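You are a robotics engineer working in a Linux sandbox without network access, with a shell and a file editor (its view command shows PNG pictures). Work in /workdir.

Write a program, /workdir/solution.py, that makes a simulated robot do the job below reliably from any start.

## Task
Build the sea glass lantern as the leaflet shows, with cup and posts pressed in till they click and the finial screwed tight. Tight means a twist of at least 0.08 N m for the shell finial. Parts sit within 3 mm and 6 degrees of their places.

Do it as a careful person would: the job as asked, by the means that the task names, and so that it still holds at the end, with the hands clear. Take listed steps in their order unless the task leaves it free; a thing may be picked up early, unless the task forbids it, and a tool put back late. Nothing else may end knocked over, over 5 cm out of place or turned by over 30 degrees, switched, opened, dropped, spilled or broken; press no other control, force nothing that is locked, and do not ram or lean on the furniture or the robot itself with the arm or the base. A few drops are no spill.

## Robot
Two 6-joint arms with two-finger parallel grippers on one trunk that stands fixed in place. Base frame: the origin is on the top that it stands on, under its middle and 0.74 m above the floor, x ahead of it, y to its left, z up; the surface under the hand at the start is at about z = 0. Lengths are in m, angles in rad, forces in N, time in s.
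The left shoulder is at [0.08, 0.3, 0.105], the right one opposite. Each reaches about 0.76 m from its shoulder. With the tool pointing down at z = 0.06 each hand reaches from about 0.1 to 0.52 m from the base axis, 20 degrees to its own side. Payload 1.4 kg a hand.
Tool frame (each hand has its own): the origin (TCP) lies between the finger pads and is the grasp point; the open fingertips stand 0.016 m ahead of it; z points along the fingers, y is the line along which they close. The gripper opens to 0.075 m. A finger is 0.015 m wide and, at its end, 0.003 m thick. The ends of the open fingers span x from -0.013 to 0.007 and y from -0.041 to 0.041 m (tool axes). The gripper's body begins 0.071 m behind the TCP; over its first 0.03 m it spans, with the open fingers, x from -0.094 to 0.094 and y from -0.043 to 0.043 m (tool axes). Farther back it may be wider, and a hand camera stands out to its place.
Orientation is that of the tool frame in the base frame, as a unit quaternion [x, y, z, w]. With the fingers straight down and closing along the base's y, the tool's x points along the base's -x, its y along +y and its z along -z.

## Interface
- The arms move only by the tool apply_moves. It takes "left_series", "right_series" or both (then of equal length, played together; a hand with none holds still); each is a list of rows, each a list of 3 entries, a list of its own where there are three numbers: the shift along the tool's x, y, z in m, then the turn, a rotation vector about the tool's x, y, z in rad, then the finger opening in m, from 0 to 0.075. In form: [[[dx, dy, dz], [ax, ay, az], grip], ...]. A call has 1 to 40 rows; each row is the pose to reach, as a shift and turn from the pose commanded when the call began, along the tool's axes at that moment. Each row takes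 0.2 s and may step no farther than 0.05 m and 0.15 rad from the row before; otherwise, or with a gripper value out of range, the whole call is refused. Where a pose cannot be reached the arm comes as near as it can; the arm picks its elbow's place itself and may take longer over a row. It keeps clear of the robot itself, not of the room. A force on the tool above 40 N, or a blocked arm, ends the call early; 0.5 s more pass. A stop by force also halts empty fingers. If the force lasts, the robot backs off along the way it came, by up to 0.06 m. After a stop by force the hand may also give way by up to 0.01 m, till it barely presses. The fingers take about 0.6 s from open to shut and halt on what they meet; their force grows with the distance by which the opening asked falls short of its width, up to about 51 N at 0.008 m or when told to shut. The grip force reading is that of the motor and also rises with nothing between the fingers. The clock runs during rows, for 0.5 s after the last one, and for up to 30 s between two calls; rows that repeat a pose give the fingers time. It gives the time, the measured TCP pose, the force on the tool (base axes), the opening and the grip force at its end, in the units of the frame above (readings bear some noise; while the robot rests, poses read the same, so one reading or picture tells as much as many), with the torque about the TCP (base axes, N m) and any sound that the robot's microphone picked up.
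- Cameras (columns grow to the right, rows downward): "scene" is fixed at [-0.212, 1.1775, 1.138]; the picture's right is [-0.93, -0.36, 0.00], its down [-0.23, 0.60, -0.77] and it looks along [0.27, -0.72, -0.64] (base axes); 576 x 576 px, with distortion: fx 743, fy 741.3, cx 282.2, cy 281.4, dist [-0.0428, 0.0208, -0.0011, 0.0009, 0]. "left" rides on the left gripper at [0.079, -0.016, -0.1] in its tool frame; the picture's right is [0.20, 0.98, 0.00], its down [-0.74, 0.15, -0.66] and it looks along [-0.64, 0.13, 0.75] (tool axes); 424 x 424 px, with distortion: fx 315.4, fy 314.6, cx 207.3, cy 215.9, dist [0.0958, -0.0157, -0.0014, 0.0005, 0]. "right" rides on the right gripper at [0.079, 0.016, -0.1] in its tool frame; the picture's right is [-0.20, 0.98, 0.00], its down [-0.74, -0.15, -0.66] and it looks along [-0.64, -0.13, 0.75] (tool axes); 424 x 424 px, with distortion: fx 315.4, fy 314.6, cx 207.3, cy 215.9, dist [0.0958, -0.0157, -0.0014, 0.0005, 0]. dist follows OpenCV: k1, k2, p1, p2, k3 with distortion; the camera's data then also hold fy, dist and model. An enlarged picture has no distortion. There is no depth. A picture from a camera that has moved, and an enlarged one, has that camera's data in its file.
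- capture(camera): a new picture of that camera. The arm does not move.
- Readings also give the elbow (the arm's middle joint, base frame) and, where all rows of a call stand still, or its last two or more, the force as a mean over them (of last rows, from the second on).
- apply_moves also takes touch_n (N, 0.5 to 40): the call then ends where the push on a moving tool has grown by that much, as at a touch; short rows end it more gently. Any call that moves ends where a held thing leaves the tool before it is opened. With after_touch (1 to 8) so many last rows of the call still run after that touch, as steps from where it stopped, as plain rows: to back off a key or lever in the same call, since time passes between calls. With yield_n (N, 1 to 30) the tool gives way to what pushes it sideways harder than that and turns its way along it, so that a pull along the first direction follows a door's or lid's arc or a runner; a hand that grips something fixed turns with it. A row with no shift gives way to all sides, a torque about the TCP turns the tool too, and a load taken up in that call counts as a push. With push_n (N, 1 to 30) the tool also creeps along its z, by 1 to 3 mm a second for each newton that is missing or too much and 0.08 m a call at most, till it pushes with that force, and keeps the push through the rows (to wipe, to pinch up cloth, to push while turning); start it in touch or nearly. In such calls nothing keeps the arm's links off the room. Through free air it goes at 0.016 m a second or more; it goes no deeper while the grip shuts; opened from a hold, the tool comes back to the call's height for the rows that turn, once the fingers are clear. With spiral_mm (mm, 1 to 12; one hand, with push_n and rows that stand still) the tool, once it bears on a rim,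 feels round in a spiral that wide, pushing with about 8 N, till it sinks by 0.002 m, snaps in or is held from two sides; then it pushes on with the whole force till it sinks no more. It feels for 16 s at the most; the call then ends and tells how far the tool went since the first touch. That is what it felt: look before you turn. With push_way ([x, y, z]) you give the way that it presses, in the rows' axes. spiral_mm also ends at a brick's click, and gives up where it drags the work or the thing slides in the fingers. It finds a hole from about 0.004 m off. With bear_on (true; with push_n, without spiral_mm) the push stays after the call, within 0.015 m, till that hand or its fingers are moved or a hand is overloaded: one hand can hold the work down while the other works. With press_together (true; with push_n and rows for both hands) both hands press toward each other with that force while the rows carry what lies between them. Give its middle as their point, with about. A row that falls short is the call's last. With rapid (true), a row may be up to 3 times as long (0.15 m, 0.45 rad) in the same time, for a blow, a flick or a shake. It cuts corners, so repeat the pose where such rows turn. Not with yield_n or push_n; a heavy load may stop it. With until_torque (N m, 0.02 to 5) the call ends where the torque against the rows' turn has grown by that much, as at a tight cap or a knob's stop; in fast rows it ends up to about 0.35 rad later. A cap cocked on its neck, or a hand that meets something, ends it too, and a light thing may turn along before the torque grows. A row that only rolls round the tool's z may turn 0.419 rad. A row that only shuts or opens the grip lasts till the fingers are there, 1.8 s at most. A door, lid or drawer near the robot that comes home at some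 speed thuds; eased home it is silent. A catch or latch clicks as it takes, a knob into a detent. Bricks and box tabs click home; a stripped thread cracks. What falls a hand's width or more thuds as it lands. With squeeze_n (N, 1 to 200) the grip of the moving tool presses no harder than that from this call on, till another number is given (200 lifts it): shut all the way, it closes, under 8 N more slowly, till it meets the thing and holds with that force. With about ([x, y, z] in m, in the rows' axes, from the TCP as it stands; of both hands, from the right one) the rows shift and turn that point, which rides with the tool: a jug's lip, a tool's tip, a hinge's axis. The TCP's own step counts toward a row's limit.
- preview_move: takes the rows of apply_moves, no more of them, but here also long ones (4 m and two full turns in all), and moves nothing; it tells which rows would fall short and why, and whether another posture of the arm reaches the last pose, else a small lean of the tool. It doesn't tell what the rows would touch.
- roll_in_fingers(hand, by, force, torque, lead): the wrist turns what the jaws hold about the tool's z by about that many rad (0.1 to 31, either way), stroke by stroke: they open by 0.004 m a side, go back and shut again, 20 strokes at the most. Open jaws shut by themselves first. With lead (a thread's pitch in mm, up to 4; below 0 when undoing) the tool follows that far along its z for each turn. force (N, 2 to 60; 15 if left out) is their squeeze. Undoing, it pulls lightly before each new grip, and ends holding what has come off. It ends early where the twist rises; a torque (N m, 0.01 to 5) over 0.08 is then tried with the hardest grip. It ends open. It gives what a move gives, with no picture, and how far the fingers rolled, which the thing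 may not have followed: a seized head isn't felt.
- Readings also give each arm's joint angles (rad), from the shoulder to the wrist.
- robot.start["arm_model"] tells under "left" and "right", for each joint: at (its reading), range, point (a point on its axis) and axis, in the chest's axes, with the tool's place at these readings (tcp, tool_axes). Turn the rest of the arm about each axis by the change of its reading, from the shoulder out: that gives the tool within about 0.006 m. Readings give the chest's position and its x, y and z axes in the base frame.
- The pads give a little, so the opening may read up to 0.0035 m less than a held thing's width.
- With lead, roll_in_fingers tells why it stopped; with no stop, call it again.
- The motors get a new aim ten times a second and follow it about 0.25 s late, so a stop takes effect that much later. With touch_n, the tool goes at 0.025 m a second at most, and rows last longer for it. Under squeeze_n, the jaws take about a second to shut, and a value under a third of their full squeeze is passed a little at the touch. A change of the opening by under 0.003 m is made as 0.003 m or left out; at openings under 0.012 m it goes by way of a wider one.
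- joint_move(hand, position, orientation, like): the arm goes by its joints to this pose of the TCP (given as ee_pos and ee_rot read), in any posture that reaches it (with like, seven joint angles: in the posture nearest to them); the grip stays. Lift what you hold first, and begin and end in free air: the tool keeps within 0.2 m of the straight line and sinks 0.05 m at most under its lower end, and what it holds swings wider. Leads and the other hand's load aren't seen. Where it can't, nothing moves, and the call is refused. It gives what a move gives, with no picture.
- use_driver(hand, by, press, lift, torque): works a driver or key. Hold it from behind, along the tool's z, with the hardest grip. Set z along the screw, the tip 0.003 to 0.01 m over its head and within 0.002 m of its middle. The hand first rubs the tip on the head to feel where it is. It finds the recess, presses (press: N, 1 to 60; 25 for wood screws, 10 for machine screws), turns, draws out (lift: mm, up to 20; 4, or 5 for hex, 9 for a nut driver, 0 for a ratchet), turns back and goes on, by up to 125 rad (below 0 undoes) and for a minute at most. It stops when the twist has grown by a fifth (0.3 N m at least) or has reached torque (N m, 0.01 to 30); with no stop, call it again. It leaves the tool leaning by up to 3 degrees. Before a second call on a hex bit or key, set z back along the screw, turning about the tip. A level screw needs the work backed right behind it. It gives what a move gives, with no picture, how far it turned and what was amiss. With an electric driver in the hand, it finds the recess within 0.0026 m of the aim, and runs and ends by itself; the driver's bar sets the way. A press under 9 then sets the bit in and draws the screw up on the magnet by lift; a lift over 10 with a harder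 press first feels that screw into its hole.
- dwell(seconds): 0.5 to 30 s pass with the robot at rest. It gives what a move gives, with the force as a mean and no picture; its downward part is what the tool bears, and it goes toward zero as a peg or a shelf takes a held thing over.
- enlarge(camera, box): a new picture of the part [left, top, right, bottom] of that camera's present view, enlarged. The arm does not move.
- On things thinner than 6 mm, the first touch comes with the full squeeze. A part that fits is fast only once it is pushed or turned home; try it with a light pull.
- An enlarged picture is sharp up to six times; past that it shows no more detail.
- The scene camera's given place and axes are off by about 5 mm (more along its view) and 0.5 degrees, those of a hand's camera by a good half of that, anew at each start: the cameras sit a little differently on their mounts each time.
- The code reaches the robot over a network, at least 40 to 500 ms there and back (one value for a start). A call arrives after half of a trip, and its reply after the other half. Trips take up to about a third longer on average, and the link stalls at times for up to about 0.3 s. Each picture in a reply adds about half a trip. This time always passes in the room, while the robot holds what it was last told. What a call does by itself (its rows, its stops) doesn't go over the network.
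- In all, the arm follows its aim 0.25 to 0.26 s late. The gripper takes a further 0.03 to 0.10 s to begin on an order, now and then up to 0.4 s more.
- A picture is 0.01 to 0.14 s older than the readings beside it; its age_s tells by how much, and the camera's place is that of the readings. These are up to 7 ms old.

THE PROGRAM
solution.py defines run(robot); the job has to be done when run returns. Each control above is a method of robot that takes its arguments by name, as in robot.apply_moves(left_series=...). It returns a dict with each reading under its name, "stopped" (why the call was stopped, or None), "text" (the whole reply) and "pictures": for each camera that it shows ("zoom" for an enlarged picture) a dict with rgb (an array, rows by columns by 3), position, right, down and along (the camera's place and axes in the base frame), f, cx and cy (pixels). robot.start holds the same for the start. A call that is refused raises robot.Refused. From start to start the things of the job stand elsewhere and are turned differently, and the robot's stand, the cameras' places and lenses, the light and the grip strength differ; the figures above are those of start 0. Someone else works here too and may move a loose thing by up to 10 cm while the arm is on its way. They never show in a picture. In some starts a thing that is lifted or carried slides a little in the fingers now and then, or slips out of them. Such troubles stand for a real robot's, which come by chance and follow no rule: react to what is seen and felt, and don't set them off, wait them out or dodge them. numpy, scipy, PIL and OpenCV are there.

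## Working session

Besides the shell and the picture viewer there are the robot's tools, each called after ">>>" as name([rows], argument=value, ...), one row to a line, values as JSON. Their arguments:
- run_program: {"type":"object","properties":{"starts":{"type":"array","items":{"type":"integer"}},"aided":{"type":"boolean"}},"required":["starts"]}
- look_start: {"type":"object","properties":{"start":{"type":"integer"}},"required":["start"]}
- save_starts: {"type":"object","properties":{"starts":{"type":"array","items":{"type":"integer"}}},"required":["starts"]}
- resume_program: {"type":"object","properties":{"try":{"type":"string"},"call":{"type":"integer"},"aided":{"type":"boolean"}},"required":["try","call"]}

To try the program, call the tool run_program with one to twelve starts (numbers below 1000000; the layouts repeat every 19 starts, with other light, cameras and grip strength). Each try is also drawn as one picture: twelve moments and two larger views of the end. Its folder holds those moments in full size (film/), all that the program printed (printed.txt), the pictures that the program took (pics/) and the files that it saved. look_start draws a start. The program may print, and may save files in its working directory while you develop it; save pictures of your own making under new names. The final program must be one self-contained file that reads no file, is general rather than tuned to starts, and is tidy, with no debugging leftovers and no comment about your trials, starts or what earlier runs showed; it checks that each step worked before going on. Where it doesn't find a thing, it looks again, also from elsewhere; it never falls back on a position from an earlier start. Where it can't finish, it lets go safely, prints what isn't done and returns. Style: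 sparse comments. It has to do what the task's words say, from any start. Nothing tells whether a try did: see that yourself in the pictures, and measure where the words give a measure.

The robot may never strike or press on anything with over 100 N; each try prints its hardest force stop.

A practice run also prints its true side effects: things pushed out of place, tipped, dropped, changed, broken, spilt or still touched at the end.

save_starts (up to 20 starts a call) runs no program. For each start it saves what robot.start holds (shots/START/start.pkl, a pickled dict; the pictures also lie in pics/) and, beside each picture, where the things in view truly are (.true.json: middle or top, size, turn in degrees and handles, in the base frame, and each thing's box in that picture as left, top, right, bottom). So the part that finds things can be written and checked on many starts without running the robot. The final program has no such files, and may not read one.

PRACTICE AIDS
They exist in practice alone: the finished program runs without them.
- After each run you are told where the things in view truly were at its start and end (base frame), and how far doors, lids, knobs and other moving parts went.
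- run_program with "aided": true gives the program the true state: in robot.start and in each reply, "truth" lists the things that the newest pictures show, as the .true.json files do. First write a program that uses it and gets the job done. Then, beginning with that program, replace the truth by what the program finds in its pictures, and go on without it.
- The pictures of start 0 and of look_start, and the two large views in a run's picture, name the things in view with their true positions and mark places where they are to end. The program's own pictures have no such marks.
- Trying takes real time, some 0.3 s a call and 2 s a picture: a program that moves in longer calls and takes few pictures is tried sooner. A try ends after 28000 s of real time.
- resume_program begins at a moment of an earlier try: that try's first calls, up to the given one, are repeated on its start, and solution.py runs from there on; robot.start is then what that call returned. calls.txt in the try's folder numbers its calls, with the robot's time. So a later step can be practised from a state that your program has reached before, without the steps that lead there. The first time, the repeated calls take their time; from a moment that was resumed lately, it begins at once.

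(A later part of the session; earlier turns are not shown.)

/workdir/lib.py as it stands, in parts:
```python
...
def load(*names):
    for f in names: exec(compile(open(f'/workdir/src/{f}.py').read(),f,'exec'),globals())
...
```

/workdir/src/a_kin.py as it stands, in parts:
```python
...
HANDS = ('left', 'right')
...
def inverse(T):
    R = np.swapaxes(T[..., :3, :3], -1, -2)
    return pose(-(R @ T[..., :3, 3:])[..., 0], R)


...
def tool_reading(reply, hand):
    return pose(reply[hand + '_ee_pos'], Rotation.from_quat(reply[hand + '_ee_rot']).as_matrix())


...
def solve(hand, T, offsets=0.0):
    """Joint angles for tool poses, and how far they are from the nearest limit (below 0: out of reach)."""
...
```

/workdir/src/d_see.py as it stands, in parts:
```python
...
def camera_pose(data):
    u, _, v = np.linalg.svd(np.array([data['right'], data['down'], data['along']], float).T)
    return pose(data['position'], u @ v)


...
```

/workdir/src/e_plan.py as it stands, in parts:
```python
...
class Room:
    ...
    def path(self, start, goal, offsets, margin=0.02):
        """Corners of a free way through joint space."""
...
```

```bash
cd /workdir; cat src/e_plan.py src/f_rig.py src/h_work.py
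```

```text
# ---------------------------------------------------------------- keeping clear

FRONT_WALL = 0.72
FAR = 0.05
LIMIT_ROOM = 0.03
JOINT_COST = np.array([1.5, 1.5, 1.2, 0.8, 0.7, 0.5])


class Failed(Exception):
    """A step could not be done."""


def other(hand):
    return HANDS[hand == 'left']


def reach(world, hand, T):
    """True joint angles for true tool poses, and the room that is left to the joints' limits."""
    q, room = solve(hand, T, world.offsets(hand))
    return q, room - LIMIT_ROOM


def line(A, B, count):
    step = difference(B, A)
    return np.array([nudged(A, step * share) for share in np.linspace(0, 1, count)])


def joint_line(a, b, gap=0.05):
    return np.linspace(a, b, int(np.abs((b - a) * JOINT_COST).max() / gap) + 2)


class Room:
    """All that one hand, with what it holds, has to keep clear of."""

    def __init__(self, world, hand, gap=None, skip=(), balls=None):
        self.hand, self.wall = hand, world.wall
        self.gap = world.gap[hand] if gap is None else gap
        held = [body for body in world.children(hand) if body not in skip]
        self.load = np.vstack([np.zeros((0, 3))] + [apply(world.local(body), body.shape.skin[:120]) for body in held])
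        self.things = [(body.shape, inverse(world.pose(body))) for body in world.things()
                       if body not in skip and body.parent != hand]
        if balls is None:
            balls = np.column_stack(arm_balls(other(hand), world.joints(other(hand)), world.gap[other(hand)]))
        self.balls = np.vstack([POLE, np.reshape(balls, (-1, 4)) + (0, 0, 0, 0.012)] + [np.r_[FOOT[h] + 0.03 * UP, 0.06] for h in HANDS])
        self.tree = cKDTree(self.balls[:, :3])

    def clearance(self, q):
        """For each posture, the least distance to anything, up to FAR."""
        q = np.reshape(q, (-1, 6))
        points, radii = arm_balls(self.hand, q, self.gap)
        upper_arm = points[:, :UPPER_ARM_BALLS]
        points = np.concatenate([points[:, UPPER_ARM_BALLS - 2:], apply(forward(self.hand, q), self.load)], 1)
        radii = np.r_[radii[UPPER_ARM_BALLS - 2:], np.zeros(len(self.load))]
        gaps = np.minimum(np.minimum(points[..., 2] + 0.002, FRONT_WALL - points[..., 0]), points[..., 1] - self.wall)
        for shape, back in self.things:
            near = np.linalg.norm(points - apply(inverse(back), shape.middle), axis=-1) < shape.radius + radii + FAR
            if near.any():
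                gaps[near] = np.minimum(gaps[near], shape.distance(apply(back, points[near])))
        distances, nearest = self.tree.query(points, 4, distance_upper_bound=0.15)
        gaps = np.minimum(gaps, (distances - np.r_[self.balls[:, 3], 0][nearest]).min(-1)) - radii
        hand_part = slice(HAND_BALLS - UPPER_ARM_BALLS + 2, None)
        own = np.linalg.norm(points[:, hand_part, None] - upper_arm[:, None, :-1], axis=-1).min(-1) - 0.045 - radii[hand_part]
        return np.minimum(np.minimum(gaps.min(1), own.min(1)), FAR)

    def path(self, start, goal, offsets, margin=0.02):
        """Corners of a free way through joint space."""
        ends = np.minimum(self.clearance([start, goal]) - 0.003, margin)

        def free(a, b):
            qs = joint_line(a, b)
            need = np.full(len(qs), margin)
            for end, least in zip((start, goal), ends):
                need = np.minimum(need, least + 0.06 * np.abs((qs - end) * JOINT_COST).max(1))
            return all((self.clearance(qs[k::3]) >= need[k::3]).all() for k in range(min(3, len(qs))))

        random = np.random.default_rng(1)
        nodes, verdicts = np.array([start, goal]), {}
        for scatter in (0, 0.15, 0.3, 0.5, 0.8):
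            if scatter:
                extra = start + (goal - start) * random.choice([0, 0.5, 1], (60, 1)) + random.normal(0, scatter, (60, 6)) / JOINT_COST
                extra[:, 1] -= scatter * random.uniform(0, 2, 60)
                extra = np.clip(extra, JOINT_LOW + offsets + 0.1, JOINT_HIGH + offsets - 0.1)
                extra = extra[solve(self.hand, forward(self.hand, extra))[1] > 0.03]
                nodes = np.vstack([nodes, extra[self.clearance(extra) > margin + 0.005][:25]])
            costs = np.linalg.norm((nodes[:, None] - nodes) * JOINT_COST, axis=2) + 0.15
            for _ in range(40):
                for (i, j), verdict in verdicts.items():
                    costs[i, j] = costs[j, i] = costs[i, j] if verdict else 0
                before = dijkstra(costs, indices=1, return_predecessors=True)[1]
                if before[0] < 0:
                    break
                way = [0]
                while way[-1] != 1:
                    way.append(before[way[-1]])
                for step in zip(way, way[1:]):
                    if step not in verdicts:
                        verdicts[step] = free(*nodes[list(step)])
                    if not verdicts[step]:
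                        break
                else:
                    return nodes[way]
        raise Failed(f'the {self.hand} arm found no free way')


# ---------------------------------------------------------------- where to look from

def looking_along(direction, roll):
    z = unit(direction)
    x = unit(np.cross((0.01, 1.0, 0.02), z))
    return np.stack([x, np.cross(z, x), z], -1) @ axis_turn(2, roll)


def vantages(world, hand, target, distances, heights, random, count=4000):
    """Postures and camera places from which the target shows in the part of the picture that the fingers leave free."""
    azimuth, height = random.uniform(-math.pi, math.pi, count), random.uniform(*heights, count) * DEGREE
    away = np.c_[np.cos(azimuth) * np.cos(height), np.sin(azimuth) * np.cos(height), np.sin(height)]
    ray = np.c_[random.uniform(-0.2, 0.2, count), random.uniform(-0.42, -0.25, count), np.ones(count)]
    R = looking_along(-away, random.uniform(-math.pi, math.pi, count)) @ np.swapaxes(looking_along(ray, 0.0), 1, 2)
    eyes = target + away * random.uniform(*distances, (count, 1))
    q, room = reach(world, hand, pose(eyes, R) @ inverse(world.local(world.cameras[hand])))
    return q[room > 0.06], eyes[room > 0.06]


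# ---------------------------------------------------------------- grasps

STANDOFF = 0.065
Grasp = collections.namedtuple('Grasp', 'hand tool opening goal postures')


def pinch(heading, tilt, point, tips=None):
    """A tool pose at a point; with tips, at the height where the fingers' lowest corner lies at that level."""
    z = point[2] if tips is None else tips + 0.016 * math.cos(tilt) + 0.007 * abs(math.sin(tilt))
    return pose((point[0], point[1], z), down_tool(heading, tilt))


def grasps_of(kind):
    """Tool poses in the thing's frame, each with what it costs."""
    sides, around = np.arange(4) * math.pi / 2, np.arange(24) * math.pi / 12
    tilts = np.arange(0, 46, 5) * DEGREE
    if kind == 'post':
        return [(pinch(h, t, (0, 0, z)), t + 8 * abs(z - 0.097)) for h in sides for t in tilts for z in (0.097, 0.085)]
    if kind == 'pane':
        return [(pinch(h, t, (0, 0, z)), t + 8 * abs(z - 0.082)) for h in sides[::2] for t in tilts + 0.2 for z in (0.088, 0.082, 0.074, 0.066)]
    if kind == 'frame':
        return [(flat_pose(0, 0, 0, side) @ pinch(h, t, (0, 0.0501), 0.001), t) for side in sides for h in sides[::2] for t in tilts]
    if kind == 'base':
        return [(flat_pose(0, 0, 0, side) @ pinch(h, 0, (x, 0.0643), 0.013), 0) for side in sides for h in sides[::2] for x in (-PITCH, PITCH)]
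    if kind == 'roof':
        return [(pinch(h, t, (-0.01 * math.sin(t) * math.cos(h), -0.01 * math.sin(t) * math.sin(h)), 0.032), t) for h in sides for t in tilts]
    if kind == 'finial':
        return [(pinch(h, t, (0, 0, 0.016)) @ pose((0, 0, -0.008)), abs(t - 0.9)) for h in around for t in np.arange(20, 131, 5) * DEGREE]
    tips = {'cup': 0.005, 'candle': 0.019}[kind]
    return [(pinch(h, t, (-0.007 * math.sin(t) * math.cos(h), -0.007 * math.sin(t) * math.sin(h)), tips), t) for h in around for t in tilts]


# Width between the fingers, opening on the way, squeeze, and how far it is lifted at the start and held over its goal.
Handling = collections.namedtuple('Handling', 'width opening squeeze lift hover')
HANDLING = {'base': Handling(0.0115, 0.026, 200, 0.0, 0.0), 'cup': Handling(0.047, 0.072, 30, 0.03, 0.025),
            'candle': Handling(0.04, 0.068, 15, 0.03, 0.03), 'post': Handling(0.02, 0.036, 200, 0.032, 0.028),
            'pane': Handling(0.003, 0.022, 200, 0.03, 0.112), 'frame': Handling(0.022, 0.042, 200, 0.03, 0.022),
            'roof': Handling(0.034, 0.058, 200, 0.03, 0.025), 'finial': Handling(0.028, 0.046, 25, 0.03, 0.02)}


def backed_off(T, by=STANDOFF):
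    return T @ pose((0, 0, -by))


def variants(shape, T):
    """The poses in which a shape looks the same as in T."""
    return T @ pose(R=axis_turn(2, np.arange(0, 2 * math.pi - 0.01, shape.period or math.pi / 12)))


def stations(T, rise):
    """Tool poses at a grasp or release: backed off, there, and lifted."""
    return np.stack([backed_off(T), T, shifted(T, rise * UP)], -3)


def comfort(q, room):
    """The cost of postures: near limits, or with a wrist that is turned far."""
    return np.where(room.min(-1) > 0, 3 * np.maximum(0.12 - room.min(-1), 0) + 0.1 * (q[..., 1, 4:] ** 2).sum(-1), np.inf)


def plan_grasp(world, body, goals, hands=HANDS, start=None, hover=None):
    """The best way to take the body from where it is and to leave it at one of the goals, or None."""
    handling, held = HANDLING[body.kind], body.parent in HANDS
    start = world.pose(body) if start is None else start
    tools, costs = ([inverse(world.local(body))], [0]) if held else zip(*grasps_of(body.kind))
    tools, options, found = np.array(tools), [], {}
    for hand in [body.parent] if held else hands:
        picks, room = reach(world, hand, stations(start @ tools, handling.lift))
        cost = np.zeros(1) if held else costs + comfort(picks, room)
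        good = np.flatnonzero(np.isfinite(cost))
        places, room = reach(world, hand, stations(goals @ tools[good, None], handling.hover if hover is None else hover))
        cost = cost[good, None] + comfort(places, room)
        options += [(cost[i, j], hand, good[i], j, picks[good[i]], places[i, j]) for i, j in np.argwhere(np.isfinite(cost))]
    rooms = {hand: Room(world, hand, handling.opening, [body], ()) for hand in HANDS}

    def tightness(key, hand, q):
        if key not in found:
            clear = rooms[hand].clearance(np.vstack([np.linspace(q[0], q[1], 4), q[2]])).min()
            found[key] = np.inf if clear < (0.0015 if body.kind != 'base' else -0.009) else 60 * max(0.006 - clear, 0)
        return found[key]

    best, best_cost = None, np.inf
    for cost, hand, i, j, pick, place in sorted(options, key=lambda option: option[0]):
        if cost >= best_cost or len(found) > 400:
            break
        cost += 0 if held else tightness((hand, i), hand, pick)
        cost += tightness((hand, i, j), hand, place) if cost < best_cost else 0
        if cost < best_cost:
            best, best_cost = Grasp(hand, tools[i], handling.opening, j, place if held else pick), cost
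    return best


# ---------------------------------------------------------------- driving the robot

OPEN = 0.075
FRICTION_LAG = np.array([0.0045, 0.007, 0.008, 0.0065, 0.0065, 0.0055])


class Rig:
    """Moves the arms in true joint angles and keeps the world up to date."""

    def __init__(self, robot):
        self.robot, self.world, self.reply = robot, World(robot.start), robot.start
        self.aim = dict(self.world.q)
        self.grip = {hand: OPEN for hand in HANDS}
        self.bias = {hand: np.zeros(6) for hand in HANDS}
        self.lenses = {camera: Picture(camera, data) for camera, data in robot.start['pictures'].items()}
        self.heard = []

    def send(self, hand, aims, grips=None, **options):
        """Command these joint readings, a row each. Gives why the call was stopped, or None."""
        grips = [self.grip[hand]] * len(aims) if grips is None else grips
        rows, last = [], self.aim[hand]
        for aim, grip in zip(aims, grips):
            step = difference(forward(hand, aim), forward(hand, last))
            parts = int(max(np.linalg.norm(step[:3]) / 0.042, np.linalg.norm(step[3:]) / 0.13)) + 1
            rows += [(part, grip) for part in np.linspace(last, aim, parts + 1)[1:]]
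            last = aim
        for first in range(0, len(rows), 40):
            chunk = rows[first:first + 40]
            steps = inverse(forward(hand, self.aim[hand])) @ forward(hand, [aim for aim, _ in chunk])
            series = [[T[:3, 3].tolist(), turn_vector(T[:3, :3]).tolist(), float(grip)] for T, (_, grip) in zip(steps, chunk)]
            self.reply = self.robot.apply_moves(**{hand + '_series': series}, **options)
            cut = self.reply['stopped'] or ('out of reach' if 'out of reach' in self.reply['text'] else None)
            q = solve(hand, tool_reading(self.reply, hand))[0]
            way = [aim - chunk[-1][0] + q for aim, _ in chunk] if len(chunk) > 6 and not cut else ()
            self.world.note_joints(hand, q, way)
            self.world.gap = {h: self.reply[h + '_finger_gap'] for h in HANDS}
            self.aim[hand], self.grip[hand] = q if cut else chunk[-1][0], chunk[-1][1]
            self.heard += [word for word in ('click', 'thud', 'crack') if word in self.reply['text']]
            trace_call(self, hand, cut, options)  # DEBUG
            if cut:
                return cut
        return None

    def follow(self, hand, path, pace=1.0, **options):
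        """Go smoothly along true joint angles, leading each joint by the lag that its friction causes."""
        path = np.asarray(path) - self.world.joint_errors(hand, path)
        path = np.vstack([self.world.q[hand]] + [joint_line(a, b)[1:] for a, b in zip([self.world.q[hand], *path], path)])
        tools = forward(hand, path)
        turns = np.linalg.norm(np.diff(tools[:, :3, :3], axis=0), axis=(1, 2)) / math.sqrt(2)
        lengths = np.max([np.linalg.norm(np.diff(tools[:, :3, 3], axis=0), axis=1) / 0.04, turns / 0.12,
                          np.abs(np.diff(path, axis=0)).max(1) / 0.15], 0) / pace
        reached = np.r_[0, np.cumsum(lengths + 1e-9)]
        speeds = np.arange(1, int(reached[-1]) + 4)
        speeds = np.minimum(np.minimum(speeds, speeds[::-1]), 3.0)
        rows = np.array([np.interp(np.cumsum(speeds) / speeds.sum() * reached[-1], reached, joint) for joint in path.T]).T
        lead, aims = self.aim[hand] - self.world.q[hand] - self.bias[hand], []
        for before, row in zip([path[0], *rows], rows):
            lead = np.clip(lead + 4 * (row - before), -FRICTION_LAG, FRICTION_LAG)
            aims.append(row + lead * (1 + PLAY / FRICTION_LAG) + self.bias[hand])
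        cut = self.send(hand, aims + aims[-1:], **options)
        if not cut and reached[-1] * pace > 3:
            self.bias[hand] += 0.25 * np.clip(self.aim[hand] - self.world.q[hand] - lead - self.bias[hand], -0.008, 0.008)
        return cut

    def travel(self, hand, q, pace=1.0, skip=()):
        """Go to a posture by a free way."""
        path = Room(self.world, hand, skip=skip).path(self.world.joints(hand), q, self.world.offsets(hand))
        return self.follow(hand, path[1:], pace)

    def slide(self, hand, T, pace=0.4, **options):
        """Move the tool in a straight line."""
        here = self.world.pose(hand)
        step = difference(T, here)
        count = int(max(np.linalg.norm(step[:3]) / 0.01, np.linalg.norm(step[3:]) / 0.05)) + 2
        return self.follow(hand, solve(hand, line(here, T, count)[1:])[0], pace, **options)

    def nudge(self, hand, T, centre, within=0.0005, tries=3):
        """Correct small misses of the tool pose by the readings; the miss counts at the centre, in the tool's frame."""
        goal = solve(hand, T)[0]
        for _ in range(tries):
            miss = goal - self.world.joints(hand)
            off = apply(T, centre) - apply(self.world.pose(hand), centre)
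            if np.linalg.norm(off * (1, 1, 0.4)) < within:
                break
            aim = self.world.q[hand] + miss + np.sign(miss) * FRICTION_LAG + self.bias[hand] + self.world.play[hand] + np.sign(miss) * PLAY
            self.send(hand, [np.where(np.abs(miss) > 0.001, aim, self.aim[hand])] * 2)

    def set_grip(self, hand, opening, **options):
        self.send(hand, [self.aim[hand]] * 2, [opening] * 2, **options)
        return self.world.gap[hand]

    def picture(self, camera, points=None, margin=0.01):
        """A new picture: the whole view, or an enlargement that just holds the points."""
        lens, data = self.lenses[camera], None
        if points is not None:
            eye = self.world.pose(self.world.cameras[camera])
            pixels = np.clip(lens.pixels(eye, points), 0, lens.size - 1)
            pad = margin * lens.f / np.linalg.norm(np.mean(points, 0) - eye[:3, 3])
            half = max(np.ptp(pixels, axis=0).max() / 2 + pad, lens.size[0] / 12)
            if half < 0.42 * lens.size[0]:
                middle = np.clip((pixels.min(0) + pixels.max(0)) / 2, half, lens.size - half)
                data = self.robot.enlarge(camera=camera, box=np.r_[middle - half, middle + half].tolist())['pictures']['zoom']
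        if data is None:
            data = self.robot.capture(camera=camera)['pictures'][camera]
        picture = Picture(camera, data)
        trace_picture(self, picture, data)  # DEBUG
        return picture


# ---------------------------------------------------------------- handling things

LANDMARKS = ('base', 'roof', 'frame', 'pane block', 'post block')
SEATED = spread(0.0003, 0.0003, 0.4, 1.0)


class Worker:
    """Looks at things, takes them and sets them down."""

    def __init__(self, robot):
        self.rig = Rig(robot)
        self.world, self.random = self.rig.world, np.random.default_rng(0)

    def known(self, kind):
        return [body for body in self.world.things() if body.kind == kind]

    def corners(self, bodies):
        return np.vstack([apply(self.world.pose(body), body.shape.corners) for body in bodies])

    def see(self, picture, bodies):
        seen = observe(self.world, picture, bodies)
        if seen is not None:  # DEBUG
            note('   see', picture.number, picture.camera, '%s %.2f n%d s%.0f' % self.world.last, 'OK' if seen else 'NO')  # DEBUG
        return seen

    def see_landmarks(self, picture, but=()):
        return [self.see(picture, self.world.family(body)) for kind in LANDMARKS for body in self.known(kind)
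                if body.parent is None and body not in but]

    def park(self, hand):
        self.rig.travel(hand, solve(hand, pose(FOOT[hand] + (0.2, 0, 0.27), down_tool(0, 0.75)))[0])

    def make_way(self, hand, postures):
        """Send the other arm home if it is near these postures."""
        balls, radii = arm_balls(hand, np.asarray(postures), OPEN)
        mine = np.c_[balls.reshape(-1, 3), np.tile(radii, len(balls))]
        if Room(self.world, other(hand), skip=self.world.things(), balls=mine[mine[:, 3] > 0.01]).clearance(self.world.joints(other(hand)))[0] < 0.02:
            self.park(other(hand))

    def go(self, hand, q, later=()):
        self.make_way(hand, [q, *later])
        try:
            cut = self.rig.travel(hand, q)
        except Failed:
            self.park(other(hand))
            cut = self.rig.travel(hand, q)
        if cut:
            raise Failed(f'the {hand} arm was stopped on its way: {cut}')

    def watch(self, hand, points, cost, distances=(0.2, 0.36), heights=(15, 70), balls=None, but=()):
        """Bring a camera to a place that shows the points well; cost rates postures and places."""
        world = self.world
        q, eyes = vantages(world, hand, np.mean(points, 0), distances, heights, self.random)
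        costs = cost(q, eyes) + 0.1 * np.linalg.norm((q - world.joints(hand)) * JOINT_COST, axis=1)
        order = np.argsort(costs)[:150]
        order = order[Room(world, hand, balls=balls).clearance(q[order]) > 0.025][:25] if len(order) else order
        hidden = [world.hidden(points, hand, eyes[k], but, [other(hand)]).mean() for k in order]
        for k in order[np.argsort(costs[order] + 3 * np.array(hidden))][:3]:
            try:
                return not self.rig.travel(hand, q[k])
            except Failed:
                continue
        return False

    def calibrate(self, hand, views):
        """Look at the large things from those postures in which the arm's errors are least known."""
        world = self.world
        terms = np.arange(6) + ARM_TERMS[hand]
        visited = [world.joints(hand)]
        for k in range(views):
            near = sorted((body for kind in LANDMARKS[:3] for body in self.known(kind)),
                          key=lambda body: (body.kind != 'base', np.linalg.norm(world.pose(body)[:3, 3] - FOOT[hand])))
            body = near[k % 3 == 2 and len(near) > 1]
            def novelty(q, eyes):
                return -np.linalg.norm(q[:, None] - visited, axis=2).min(1) + 2 * np.linalg.norm(eyes - world.pose(body)[:3, 3], axis=1)
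            if self.watch(hand, self.corners([body]), novelty, (0.22, 0.42), (30, 85), but=[body]):
                visited.append(world.joints(hand))
                before = world.pose(hand)  # DEBUG
                picture = self.rig.picture(hand)
                self.see_landmarks(picture)
                note('calibrate', hand, difference(world.pose(hand), before) * 1000)  # DEBUG
                sketch(world, picture)  # DEBUG

    def look(self, camera, *groups, points=None, margin=0.012):
        """Take a picture of groups of bodies and fit each group in turn."""
        points = self.corners(sum(groups, [])) if points is None else points
        picture = self.rig.picture(camera, points, margin)
        seen = [self.see(picture, group) for group in groups]
        sketch(self.world, picture, text=str(seen))  # DEBUG
        return seen

    def group_of(self, body):
        return self.world.family(body.parent if isinstance(body.parent, Body) else body)

    def take(self, body, grasp):
        """Go to the body, look again, grip it and lift it. False if it was not where it had been, or was not caught."""
        world, rig, hand, handling = self.world, self.rig, grasp.hand, HANDLING[body.kind]
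        note('take', body, hand, 'tilt %.0f' % (tilt_of(world.pose(body) @ grasp.tool @ pose(R=DOWN)) / DEGREE), grasp.postures[1])  # DEBUG
        rig.grip[hand] = grasp.opening
        self.go(hand, grasp.postures[0], grasp.postures)
        for back in (STANDOFF, 0.03):
            if back < STANDOFF:
                rig.slide(hand, backed_off(world.pose(body) @ grasp.tool, back))
            if not self.look(hand, self.group_of(body), points=self.corners([body]), margin=0.02)[0] and back == STANDOFF:
                return False
        rig.slide(hand, world.pose(body) @ grasp.tool, 0.3)
        rig.nudge(hand, world.pose(body) @ grasp.tool, np.zeros(3), 0.0008, 2)
        miss = difference(inverse(grasp.tool) @ inverse(world.pose(body)) @ world.pose(hand), np.eye(4))
        gap = rig.set_grip(hand, 0.0, squeeze_n=handling.squeeze)
        note('   miss', miss * 1000, 'gap %.1f' % (gap * 1000), rig.reply[hand + '_grasp_force'])  # DEBUG
        local = inverse(grasp.tool @ nudged(np.eye(4), miss * (1, 0, 1, 0, 1, 0)))
        world.put(body, local, np.array([0.0012, 0.0005, 0.0012, 0.012, 0.03, 0.012]), hand, np.eye(4))
        if handling.lift:
            rig.slide(hand, shifted(world.pose(hand), handling.lift * UP), 0.25)
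        return True

    def release(self, hand, body, parent, local, sigmas, opening=None):
        rig = self.rig
        rig.set_grip(hand, opening or HANDLING[body.kind].opening)
        self.world.put(body, local, sigmas, parent)
        rig.slide(hand, backed_off(self.world.pose(hand)))
```

```bash
cd /workdir; cat src/y_trace.py src/x_seed.py src/x_one.py lib.py sv.py mont.py; ls runs; ls start0/pics; ls shots/0 shots/0/pics
```

```text
import pickle, time
LOG = open('log.txt', 'w', buffering=1)
PICS = []
T0 = time.time()
np.set_printoptions(precision=2, suppress=True, linewidth=200)


def note(*words):
    print('%4d' % (time.time() - T0), *words, file=LOG)


CALLS = []


def trace_call(rig, hand, cut, options):
    r = rig.reply
    CALLS.append(dict(hand=hand, aim=rig.aim[hand], q=rig.world.q[hand], F=r[hand + '_force'], M=r[hand + '_ft_torque'], gap=r[hand + '_finger_gap'],
                      text=r['text'], clock=r['clock'], truth=r.get('truth'), options=options))
    odd = [l for l in r['text'].split('\n') if l and not l.startswith(('left_', 'right_', 'clock', 'chest', 'truth', 'Moved', 'Done'))]
    if cut or any(w in r['text'] for w in ('click', 'thud', 'crack', 'sound', 'heard')):
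        note('   call', len(CALLS), hand, 'CUT' if cut else '', cut, ' / '.join(odd)[:300])


def trace_picture(rig, picture, data):
    picture.number = len(PICS)
    PICS.append(None)


def sketch(world, picture, bodies=None, text=''):
    im = picture.rgb[..., ::-1].copy()
    bodies = world.things() if bodies is None else bodies
    for x in Sight(world, picture, bodies, 5).pixels if bodies else ():
        cv2.circle(im, (int(round(x[0] * 16)), int(round(x[1] * 16))), 10, (0, 0, 255), -1, cv2.LINE_AA, 4)
    cv2.putText(im, '%d %s %s' % (picture.number, picture.camera[0], text), (3, 14), 0, 0.5, (0, 255, 255), 1)
    cv2.imwrite('s%03d.jpg' % picture.number, im, [cv2.IMWRITE_JPEG_QUALITY, 88])


def save_calls():
    pickle.dump(CALLS, open('calls.pkl', 'wb'))
KIND={'lantern base':'base','corner post':'post','sea glass pane':'pane','top frame':'frame','lantern roof':'roof','candle cup':'cup','votive candle':'candle','shell finial':'finial','post block':'post block','pane block':'pane block'}
def true_pose(t):
    if t['name']=='shell finial' and t['tilt']>45: return pose(t['centre'],axis_turn(2,np.radians(t['yaw']+270))@axis_turn(0,np.pi/2))@pose((0,0,-.022))
    return flat_pose(*t['centre'][:2],t['foot_top_z'][0],np.radians(t['yaw']))
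def seed(k,robot):
    w=k.world; rig=k.rig
    for h in HANDS:
        rig.slide(h,shifted(w.pose(h),[-0.04,0,0.035]))
        rig.follow(h,[solve(h,pose(FOOT[h]+(0.2,0,0.27),down_tool(0,0.75)))[0]])
    truth=list(robot.start['truth'])+list(robot.capture(camera='scene')['truth'])
    for t in truth:
        kind=KIND.get(t['name'])
        if kind in(None,'post','pane') or k.known(kind): continue
        b=w.add(kind); T=true_pose(t); w.put(b,T,spread(.004,.0002,.1,1.5),about=flat_pose(*T[:3,3]))
        if kind in RACKS:
            for L in RACKS[kind][1]: w.put(w.add(RACKS[kind][0]),L,spread(.0003,.0002,.2,.3),b)
    w.put(w.add('leaflet'),flat_pose(0.61,-0.045),spread(.05,0,0,10))
    w.wall=-0.5
    for h in HANDS: k.calibrate(h,9); k.park(h)
def run(robot):
    k=Worker(robot); w=k.world; rig=k.rig
    try:
        seed(k,robot)
        base=k.known('base')[0]; T0=w.pose(base)
        goal=nudged(T0,np.r_[0,0.0,0,0,0,0.7])
        g=plan_grasp(w,base,goal[None]); k.take(base,g); h=g.hand
        q0=w.q[h]
        for s in np.linspace(0,1,5)[1:]:
            rig.slide(h,nudged(T0,np.r_[0.06*s*np.sign(0.3-T0[0,3]),0.0,0,0,0,0.7*s])@g.tool,0.3); note('F',rig.reply[h+'_force'],rig.reply[h+'_ft_torque'],(rig.aim[h]-w.q[h])*1000,w.gap[h])
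        T=w.pose(base); k.release(h,base,None,flat_pose(*T[:2,3],0,yaw_of(T)),spread(.01,.0002,.1,8))
        k.look(h,[base]); note('base off',difference(w.pose(base),T)*1000)
        # press on the base with shut fingers
        for tilt in (0,0.5):
            rig.grip[h]=0; P=apply(w.pose(base),[0.02,0.02,BASE_TOP]); hd=math.atan2(*(P-FOOT[h])[1::-1])+0.6*tilt*np.sign(FOOT[h][1])*2
            T=pinch(hd,tilt,P,BASE_TOP); k.go(h,solve(h,shifted(T,0.04*UP))[0]); rig.slide(h,shifted(T,0.001*UP))
            for d in (0.004,0.008,0.012,0.016,0.02,0.026,0.032):
                rig.send(h,[solve(h,shifted(forward(h,w.q[h]) if d==0.004 else forward(h,rig.aim[h]),-0.005*UP))[0]]*4); r=rig.reply
                note('press',tilt,r[h+'_force'],r[h+'_ft_torque'],(rig.aim[h]-w.q[h])*1000,jacobian(h,w.q[h],forward(h,w.q[h])[:3,3]).T@np.r_[r[h+'_force'],r[h+'_ft_torque']],difference(w.pose(h),T)*1000)
            rig.slide(h,shifted(T,0.04*UP))
        k.park(h)
        # undersides
        for kind in ('cup','post','pane','roof','frame'):
            b=k.known(kind)[0]; T0=w.pose(b); parent,local=b.parent,w.local(b)
            g=plan_grasp(w,b,T0[None],hover=0.03)
            if not g or not k.take(b,g): note('no',kind); continue
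            h=g.hand; s=np.sign(FOOT[h][1]); qa=w.joints(h); Ta=w.pose(h)
            k.look(h,[b])
            k.go(h,solve(h,pose([0.3,0.08*s,0.3],down_tool(-0.8*s,1.0)))[0])
            foot=w.pose(b)[:3,3]; down=-w.pose(b)[:3,2]
            for rep in range(2):
                k.watch(other(h),np.array([foot+0.003*down]),lambda q,e:3*abs(unit(e-foot)@down-(0.75,0.15)[rep]),heights=(-50,60))
                k.look(other(h),[b],points=apply(w.pose(b),b.shape.corners[b.shape.corners[:,2]<0.02]))
            k.park(other(h)); k.go(h,qa); rig.slide(h,T0@g.tool,0.25); k.release(h,b,parent,local,spread(.002,.0003,.3,2)); k.park(h)
    finally: save_calls()
import pickle,sys,time,glob,os,re
def load(*names):
    for f in names: exec(compile(open(f'/workdir/src/{f}.py').read(),f,'exec'),globals())
load(*[os.path.basename(f)[:-3] for f in sorted(glob.glob('/workdir/src/[a-h]_*.py'))])
np.set_printoptions(precision=4,suppress=True,linewidth=170)
from mont import mont
KIND={'lantern base':'base','corner post':'post','sea glass pane':'pane','top frame':'frame','lantern roof':'roof','candle cup':'cup','votive candle':'candle','shell finial':'finial','post block':'post block','pane block':'pane block'}
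def true_pose(t):
    if t['name']=='shell finial' and t['tilt']>45: return pose(t['centre'],axis_turn(2,np.radians(t['yaw']+270))@axis_turn(0,np.pi/2))@pose((0,0,-.022))
    return flat_pose(*t['centre'][:2],t['foot_top_z'][0],np.radians(t['yaw']))
def draw(world,pic,bodies=None,color=(0,0,255),text=''):
    im=pic.rgb[...,::-1].copy()
    for x in Sight(world,pic,bodies or world.things(),4).pixels: cv2.circle(im,(int(round(x[0]*16)),int(round(x[1]*16))),10,color,-1,cv2.LINE_AA,4)
    cv2.putText(im,text,(3,14),0,0.5,(0,255,255),1)
    return im
import sys,glob
from mont import mont
run=glob.glob('runs/'+sys.argv[1])[0]
idx=[]
for a in sys.argv[4:]:
    if '-' in a: x,y=a.split('-'); idx+=range(int(x),int(y)+1)
    else: idx.append(int(a))
import cv2,os
mont([cv2.imread(f'{run}/s{i:03d}.jpg') for i in idx if os.path.exists(f'{run}/s{i:03d}.jpg')],'pics/v.png',int(sys.argv[2]),int(sys.argv[3]))
import sys,cv2,numpy as np
def mont(files,out,cols=3,size=None):
    ims=[cv2.imread(f) if isinstance(f,str) else f for f in files]
    if size is None: size=max(i.shape[1] for i in ims)
    h=int(size*ims[0].shape[0]/ims[0].shape[1])
    ims=[cv2.resize(i,(size,h),interpolation=cv2.INTER_AREA if i.shape[1]>size else cv2.INTER_CUBIC) for i in ims]
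    for i,f in zip(ims,files):
        if isinstance(f,str): cv2.putText(i,f.split('/')[-1][:-4],(3,14),0,0.5,(0,255,255),1)
    while len(ims)%cols: ims.append(np.zeros_like(ims[0]))
    cv2.imwrite(out,np.vstack([np.hstack(ims[k:k+cols]) for k in range(0,len(ims),cols)]))
if __name__=='__main__':
    mont(sys.argv[4:],sys.argv[1],int(sys.argv[2]),int(sys.argv[3]))
002_start1
003_start1
004_start1
004_start4
005_start4
006_start5
007_start12
007_start3
008_start12
008_start3
009_start4
000_left.json
000_left.png
000_right.json
000_right.png
000_scene.json
000_scene.png
shots/0:
pics
start.pkl

shots/0/pics:
000_left.json
000_left.png
000_left.true.json
000_right.json
000_right.png
000_right.true.json
000_scene.json
000_scene.png
000_scene.true.json
```

View /workdir/start0/pics/000_scene.png

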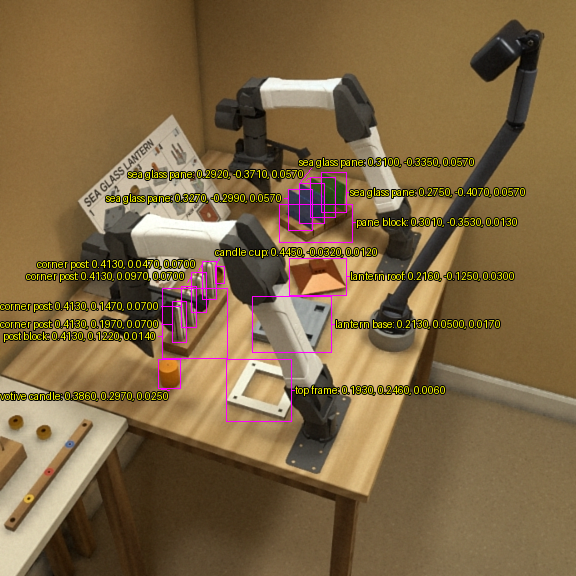

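```bash
cd /workdir; ls pics | head -50; ls runs/002_start1 runs/002_start1/pics | head -60; sed -n 1,80p runs/009_start4/log.txt
```

```text
m1.png
m2.png
scenes0.png
scenes12.png
scenes18.png
scenes6.png
v.png
v2.png
runs/002_start1:
calls.txt
film
film.png
pics
printed.txt
solution.py

runs/002_start1/pics:
000_left.json
000_left.png
000_right.json
000_right.png
000_scene.json
000_scene.png
001_zoom.json
001_zoom.png
002_zoom.json
002_zoom.png
003_zoom.json
003_zoom.png
004_zoom.json
004_zoom.png
005_zoom.json
005_zoom.png
006_zoom.json
006_zoom.png
007_zoom.json
007_zoom.png
008_zoom.json
008_zoom.png
009_zoom.json
009_zoom.png
010_zoom.json
010_zoom.png
011_zoom.json
011_zoom.png
012_zoom.json
012_zoom.png
013_zoom.json
013_zoom.png
014_zoom.json
014_zoom.png
   8    see 0 left base 0.90 n201 s2 OK
   8    see 0 left roof 0.99 n79 s1 OK
   9    see 0 left pane block 0.96 n204 s8 OK
   9 calibrate left [ -4.96  -1.3   10.8  -41.76 -13.75  -3.93]
  13    see 1 left base 0.97 n243 s1 OK
  13    see 1 left pane block 0.91 n213 s6 OK
  13    see 1 left post block 0.92 n206 s1 OK
  13 calibrate left [ 4.02  0.89 -0.96 -0.58 13.65  8.45]
  17    see 2 left frame 0.91 n341 s2 OK
  17 calibrate left [-0.61  0.12 -0.77  4.15 -2.36 -2.35]
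  23    see 3 left base 0.98 n240 s1 OK
  23    see 3 left roof 0.96 n118 s8 OK
  23 calibrate left [  1.59  -0.85   0.88  -6.16  -5.44 -10.06]
  28    see 4 left base 0.86 n199 s1 OK
  28    see 4 left pane block 0.95 n218 s6 OK
  28    see 4 left post block 0.99 n151 s3 OK
  28 calibrate left [-0.4   0.56 -1.07  2.54 -0.8  -1.7 ]
  33    see 5 left frame 0.89 n332 s3 OK
  33    see 5 left post block 0.95 n201 s10 OK
  33 calibrate left [0.31 0.47 1.49 2.38 4.07 0.47]
  36    see 6 left base 0.97 n236 s1 OK
  36    see 6 left roof 0.93 n105 s3 OK
  36    see 6 left pane block 0.98 n177 s3 OK
  36 calibrate left [ 0.77  0.31  0.13 -1.47  2.79  1.36]
  40    see 7 left base 0.99 n209 s0 OK
  40    see 7 left roof 0.92 n50 s0 OK
  40    see 7 left pane block 0.86 n92 s2 OK
  40 calibrate left [-0.47 -0.07 -0.03  0.94 -1.49 -2.4 ]
  44    see 8 left frame 0.94 n325 s5 OK
  44    see 8 left post block 0.85 n26 s1 OK
  44 calibrate left [ 0.18 -1.79 -0.37 -6.62  3.04 -3.04]
  54    see 9 right base 1.00 n238 s2 OK
  54    see 9 right roof 0.82 n28 s1 OK
  55    see 9 right pane block 0.83 n115 s2 OK
  55 calibrate right [  2.85  -2.97  -2.02  23.1   10.51 -22.29]
  63    see 10 right base 0.98 n248 s7 OK
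  63    see 10 right roof 0.93 n44 s9 OK
  63    see 10 right pane block 0.95 n213 s11 OK
  63    see 10 right post block 0.88 n180 s2 OK
  63 calibrate right [-1.38  1.52  2.22  4.79 -6.29 15.33]
  67    see 11 right base 0.93 n150 s8 OK
  67    see 11 right roof 0.97 n217 s6 OK
  67    see 11 right pane block 0.73 n33 s8 OK
  67 calibrate right [  1.99  -0.56   2.13  -6.03 -27.95   5.24]
  74    see 12 right base 0.99 n200 s11 OK
  74    see 12 right frame 0.99 n68 s2 OK
  74 calibrate right [-0.28  0.98  5.45  7.86 -9.67  1.52]
  77    see 13 right base 0.99 n237 s2 OK
  77    see 13 right post block 0.96 n150 s3 OK
  77 calibrate right [ 1.05  0.92 -0.41  3.47 -5.16 -3.19]
  81    see 14 right base 0.98 n107 s4 OK
  81    see 14 right roof 0.87 n197 s1 OK
  81    see 14 right pane block 0.95 n265 s10 OK
  81 calibrate right [ 1.51  0.12  0.78  2.13 -9.04 -5.27]
  84    see 15 right base 0.99 n203 s4 OK
  84    see 15 right pane block 0.95 n88 s8 OK
  84    see 15 right post block 0.93 n413 s7 OK
  84 calibrate right [  1.62  -0.22   0.94  -1.29 -11.49   0.46]
  87    see 16 right base 0.92 n250 s6 OK
  87 calibrate right [  1.65  -0.7    1.8    1.55 -10.57  -1.16]
  91    see 17 right base 0.96 n128 s6 OK
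  91    see 17 right roof 0.95 n196 s2 OK
  91    see 17 right pane block 0.87 n278 s27 OK
  91 calibrate right [ 0.56  0.33  2.78  1.18 -9.34 -5.12]
  93 take base right tilt 0 [ 0.99  0.52  1.55  1.07 -0.   -0.15]
  95    see 18 right base 1.00 n226 s2 OK
  97    see 19 right base 0.99 n185 s2 OK
 101    miss [-1.3  -0.39 -5.89  1.54 -7.29  0.26] gap 11.3 57.6
 104 F [0.8, 3.2, 6.3] [-0.05, 0.08, -0.83] [  8.16  15.19  19.1  -21.13 -10.25  88.06] 0.0116
 107 F [-0.2, 2.8, 3.4] [-0.09, 0.19, -0.79] [  0.6    6.99  12.06 -29.44 -40.25  97.03] 0.0116
 111 F [-2.6, 4.5, 4.3] [-0.16, 0.1, -0.81] [ -9.19  11.84   5.37 -34.54 -66.39 104.23] 0.0116
 114 F [-5.1, 3.4, 3.1] [-0.31, -0.01, -0.75] [-14.17   6.54   9.38 -62.67 -79.2  108.89] 0.0116
 118    see 20 right base 1.00 n187 s2 OK
 118 base off [ -2.16  -1.64   3.74   2.45 -84.98 -39.74]
 121 press 0 [-0.8, -0.6, 0.4] [0.0, 0.0, 0.0] [-0.22  4.21  6.08 -3.96  0.01  0.2 ] [ 0.   -0.05  0.23  0.26  0.   -0.  ] [ 1.28  1.83 -0.38  7.53 -6.33 -2.34]
 122 press 0 [3.0, 0.7, 5.5] [-0.07, 0.08, -0.01] [ -0.79  10.71  16.96 -16.93  -0.62   0.76] [-0.41 -1.67 -1.87 -0.34 -0.23  0.05] [ 1.79  2.39 -0.77 10.72 -9.46 -2.89]
 124 press 0 [3.0, 2.8, 8.8] [-0.05, 0.07, -0.01] [  0.4   16.2   29.36 -34.81  -0.63  -0.43] [ 0.11 -2.73 -2.96 -0.54  0.05 -0.02] [ 1.83  2.42 -0.97 10.74 -9.45 -2.89]
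 125 press 0 [2.2, 2.7, 10.5] [-0.07, 0.1, 0.0] [  1.25  28.3   34.26 -45.49  -0.63   0.59] [ 0.25 -3.15 -3.06 -0.28  0.12 -0.03] [  1.8    2.4   -1.03  14.63 -14.54  -2.88]
 126 press 0 [2.5, 2.7, 12.5] [-0.08, 0.1, -0.04] [ -0.64  38.67  41.16 -58.96   0.66  -0.11] [ 0.15 -3.74 -3.55 -0.27  0.07 -0.06] [  1.84   2.16  -1.11  15.96 -18.38  -2.89]
 127 press 0 [1.9, 2.3, 15.9] [-0.13, 0.1, -0.01] [ -0.16  44.92  52.32 -76.38   0.67   1.96] [ 0.2  -4.65 -3.99  0.07  0.03 -0.03] [  1.87   2.25  -1.41  15.95 -18.37  -4.09]
```

```bash
cd /workdir; python3 - <<'E'
import pickle,numpy as np
np.set_printoptions(precision=1,suppress=True,linewidth=170)
C=pickle.load(open('runs/009_start4/calls.pkl','rb'))
for i,c in enumerate(C[:40]): print(i,c['hand'][0],c['clock'],(c['aim']-c['q'])*1000)
print(C[5]['text'][:1500])
E
sed -n 1,12p runs/009_start4/calls.txt | cut -c1-300
```

```text
0 l 2.0 [-2.7 -8.9  2.1 12.1 -2.1  3. ]
1 l 4.7 [ -4.   -6.5   8.1 -10.8   5.9   2.9]
2 r 6.8 [  4.  -13.5   7.7   7.1  -1.9  -6.2]
3 r 9.4 [ 2.7 -0.6  5.7 -9.8 -0.9  2.9]
4 l 15.5 [-5.8 -9.5 12.2 -9.6  9.2 -9.8]
5 l 22.9 [  2.9  10.5 -13.    8.2  -6.    2.3]
6 l 29.0 [ 4.3 -5.5  4.5  6.  -7.4 -0.3]
7 l 38.0 [ -3.5  13.4 -19.4   6.    3.7 -13.6]
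8 l 40.6 [ -5.3   9.9 -10.7   4.7   7.7  -6.5]
9 l 48.5 [ -4.5  -3.1   7.5 -13.9  10.6   7.7]
10 l 55.3 [  3.2   2.9 -10.1   7.   -8.3  -8.8]
11 l 59.7 [-11.6  12.8  -5.3  -9.9  13.3   8.8]
12 l 65.4 [  5.6   9.5 -10.3   8.3 -11.6   7. ]
13 l 71.9 [ -7.  -10.3   8.7   7.9   8.1  -6.7]
14 l 77.7 [ 11.9 -11.5  -4.1 -11.3 -13.2   8.6]
15 r 86.9 [ 9.3 -2.3  3.8  8.5 -6.3  3.5]
16 r 89.5 [ 5.8 -0.6 -9.3  8.  10.8 -7.4]
17 r 99.7 [ -4.2  -6.1 -15.7  12.7   5.5  -9.2]
18 r 101.5 [ -3.9  -4.7 -15.7  12.9   6.  -11.1]
19 r 106.9 [-8.2 -0.3  3.9  9.8  9.2  8.4]
20 r 116.0 [  2.4   7.4 -11.3   5.4  -5.9  12.3]
21 r 117.9 [ 3.4  7.3 -8.6  5.4 -5.  13.1]
22 r 121.6 [  6.   11.8 -10.9   6.7 -10.4  -5.5]
23 r 126.3 [ -7.9 -10.8   8.1   4.2  -7.2  -0.9]
24 r 130.8 [-1.2 -7.8  7.6 -5.3  8.5 -3.6]
25 r 135.4 [  5.5  19.9 -21.3  15.2  -7.7  -5. ]
26 r 141.4 [-5.6 -8.8  6.9 -6.3 -6.5  5.1]
27 r 145.0 [  5.3   2.9 -19.4  -6.   -8.8  -3.3]
28 r 148.3 [  4.8  17.  -18.2  10.8  -3.3  -8.1]
29 r 150.4 [-1.9 11.1  9.6 -4.4  8.6 -4.1]
30 r 152.6 [ -1.2  19.9  15.8 -19.9  10.5   0.2]
31 r 153.6 [ -1.3  19.9  16.  -19.    9.5   4.8]
32 r 154.7 [ -1.5  20.   15.4 -18.5   9.5   5. ]
33 r 155.9 [  0.7  20.2  12.  -16.    6.7   4.6]
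34 r 158.2 [  8.2  15.2  19.1 -21.1 -10.3  88.1]
35 r 161.0 [  0.6   7.   12.1 -29.4 -40.3  97. ]
36 r 163.9 [ -9.2  11.8   5.4 -34.5 -66.4 104.2]
37 r 166.7 [-14.2   6.5   9.4 -62.7 -79.2 108.9]
38 r 168.0 [-14.    6.9   7.4 -63.5 -59.3  46.7]
39 r 170.2 [ -6.5 -10.6  -4.9   0.2  -6.1   8.8]
clock: 22.9
left_ee_pos: [0.1807, -0.1158, 0.1562]
left_ee_rot: [-0.235, 0.912, -0.093, 0.323]
left_force: [0.8, 7.5, -3.0]
left_ft_torque: [-0.06, -0.01, -0.04]
left_finger_gap: 0.0751
left_grasp_force: 0.0
left_joint angles: [1.456, 0.457, 0.0, 1.194, 1.375, 2.248, 1.916]
left_elbow: [0.076, 0.1649, 0.3419]
right_ee_pos: [0.2593, -0.3033, 0.2727]
right_ee_rot: [0.004, 0.928, -0.005, 0.372]
right_force: [0.7, 1.1, 2.1]
right_ft_torque: [0.01, 0.1, -0.07]
right_finger_gap: 0.0751
right_grasp_force: 0.2
right_joint angles: [-0.012, -0.618, 0.0, 1.759, 1.237, 1.574, -0.005]
right_elbow: [-0.0731, -0.298, 0.32]
left joints allow a turn about the tool's z of: [1.047, 0.0]
chest position: [-0.0, 0.0, 0.1051]
chest axes: [[1.0, 0.0, 0.0], [0.0, 1.0, 0.0], [0.0, 0.0, 1.0]]
1 2.0 s apply_moves
2 4.7 s apply_moves
3 6.8 s apply_moves
4 9.4 s apply_moves
5 9.5 s capture
6 15.5 s apply_moves
7 15.7 s capture
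8 22.9 s apply_moves
9 23.1 s capture
10 29.0 s apply_moves
11 29.1 s capture
12 38.0 s apply_moves
```

```bash
cd /workdir; python3 - <<'E'
exec(open('lib.py').read())
import json
np.set_printoptions(precision=1,suppress=True,linewidth=170)
C=pickle.load(open('runs/009_start4/calls.pkl','rb'))
fs=sorted(glob.glob('runs/009_start4/pics/*.json'))
print(open(fs[5]).read()[:600])
st=pickle.load(open('shots/4/start.pkl','rb'))
mount={h:inverse(tool_reading(st,h))@camera_pose(st['pictures'][h]) for h in HANDS}
lines=[l.split() for l in open('runs/009_start4/calls.txt')]
k=-1; last={}; n=0
pj=[f for f in fs if not os.path.basename(f).startswith('000') and 'true' not in f]
for l in lines[:60]:
    if l[3]=='apply_moves': k+=1; last[C[k]['hand']]=k
    else:
        d=json.load(open(pj[n])); n+=1
        h=C[k]['hand']
        if 'scene' in pj[n-1]: continue
        q=solve(h,camera_pose(d)@inverse(mount[h]))[0]
        print(k,h[0],os.path.basename(pj[n-1]),'lag',(C[k]['aim']-C[k]['q'])*1000,'pic-move',(q-C[k]['q'])*1000)
E
```

```text
{"position": [0.0705, -0.1667, 0.1952], "right": [-0.5, 0.7551, -0.424], "down": [0.0323, 0.5055, 0.8622], "along": [0.8654, 0.4174, -0.2771], "f": 315.4, "cx": 207.3, "cy": 215.9, "fy": 314.6, "dist": [0.0958, -0.0157, -0.0014, 0.0005, 0], "model": "radial", "age_s": 0.037}
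4 l 009_left.json lag [-5.8 -9.5 12.2 -9.6  9.2 -9.8] pic-move [ 0.8 -7.5  2.2  5.6 -3.3 -0.2]
5 l 012_left.json lag [  2.9  10.5 -13.    8.2  -6.    2.3] pic-move [-1.1  2.9 -2.5  2.7  0.7  1.2]
6 l 015_left.json lag [ 4.3 -5.5  4.5  6.  -7.4 -0.3] pic-move [-5.4  1.9 -3.5  0.6  1.4  6.9]
8 l 019_left.json lag [ -5.3   9.9 -10.7   4.7   7.7  -6.5] pic-move [ 4.5  2.8 -5.2  1.9 -3.6 -5.4]
9 l 022_left.json lag [ -4.5  -3.1   7.5 -13.9  10.6   7.7] pic-move [-3.6  0.3  1.6  0.9  5.   3.2]
10 l 025_left.json lag [  3.2   2.9 -10.1   7.   -8.3  -8.8] pic-move [ 3.6  5.5 -2.3 -1.7 -1.2 -3.2]
11 l 027_left.json lag [-11.6  12.8  -5.3  -9.9  13.3   8.8] pic-move [ 1.5 -3.2  5.2 -3.  -2.4 -2.6]
12 l 030_left.json lag [  5.6   9.5 -10.3   8.3 -11.6   7. ] pic-move [ 0.7  0.9 -2.1  2.   2.1 -2. ]
13 l 033_left.json lag [ -7.  -10.3   8.7   7.9   8.1  -6.7] pic-move [ 5.2 -1.1 -2.9 -0.6 -2.5 -8.9]
16 r 039_right.json lag [ 5.8 -0.6 -9.3  8.  10.8 -7.4] pic-move [ 11.4  10.3  -4.5  11.5   4.9 -22.9]
18 r 043_right.json lag [ -3.9  -4.7 -15.7  12.9   6.  -11.1] pic-move [ 3.1 -0.1 -1.8  5.8  0.3 -3.6]
19 r 046_right.json lag [-8.2 -0.3  3.9  9.8  9.2  8.4] pic-move [-14.6   5.3  -1.7  10.6  -0.9  21.2]
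21 r 050_right.json lag [ 3.4  7.3 -8.6  5.4 -5.  13.1] pic-move [ 0.6 -3.9  1.7  1.6  0.9 -0. ]
22 r 052_right.json lag [  6.   11.8 -10.9   6.7 -10.4  -5.5] pic-move [ 3.7  1.8 -2.3  1.8  0.7 -2.7]
23 r 055_right.json lag [ -7.9 -10.8   8.1   4.2  -7.2  -0.9] pic-move [ 2.5  2.8 -3.   3.4 -1.1 -3.2]
24 r 057_right.json lag [-1.2 -7.8  7.6 -5.3  8.5 -3.6] pic-move [-10.6   3.5  -1.7  12.1   4.5  15.1]
25 r 060_right.json lag [  5.5  19.9 -21.3  15.2  -7.7  -5. ] pic-move [-4.4  4.7 -2.3  6.2 -2.4  8.7]
26 r 062_right.json lag [-5.6 -8.8  6.9 -6.3 -6.5  5.1] pic-move [-2.1 -1.7 -1.2  2.7 -0.6  0.8]
28 r 066_zoom.json lag [  4.8  17.  -18.2  10.8  -3.3  -8.1] pic-move [ 1.5  4.1 -6.3  3.7 -0.6 -0.5]
29 r 068_zoom.json lag [-1.9 11.1  9.6 -4.4  8.6 -4.1] pic-move [ 1.3 -1.5  1.1 -0.5 -0.6  0.1]
```

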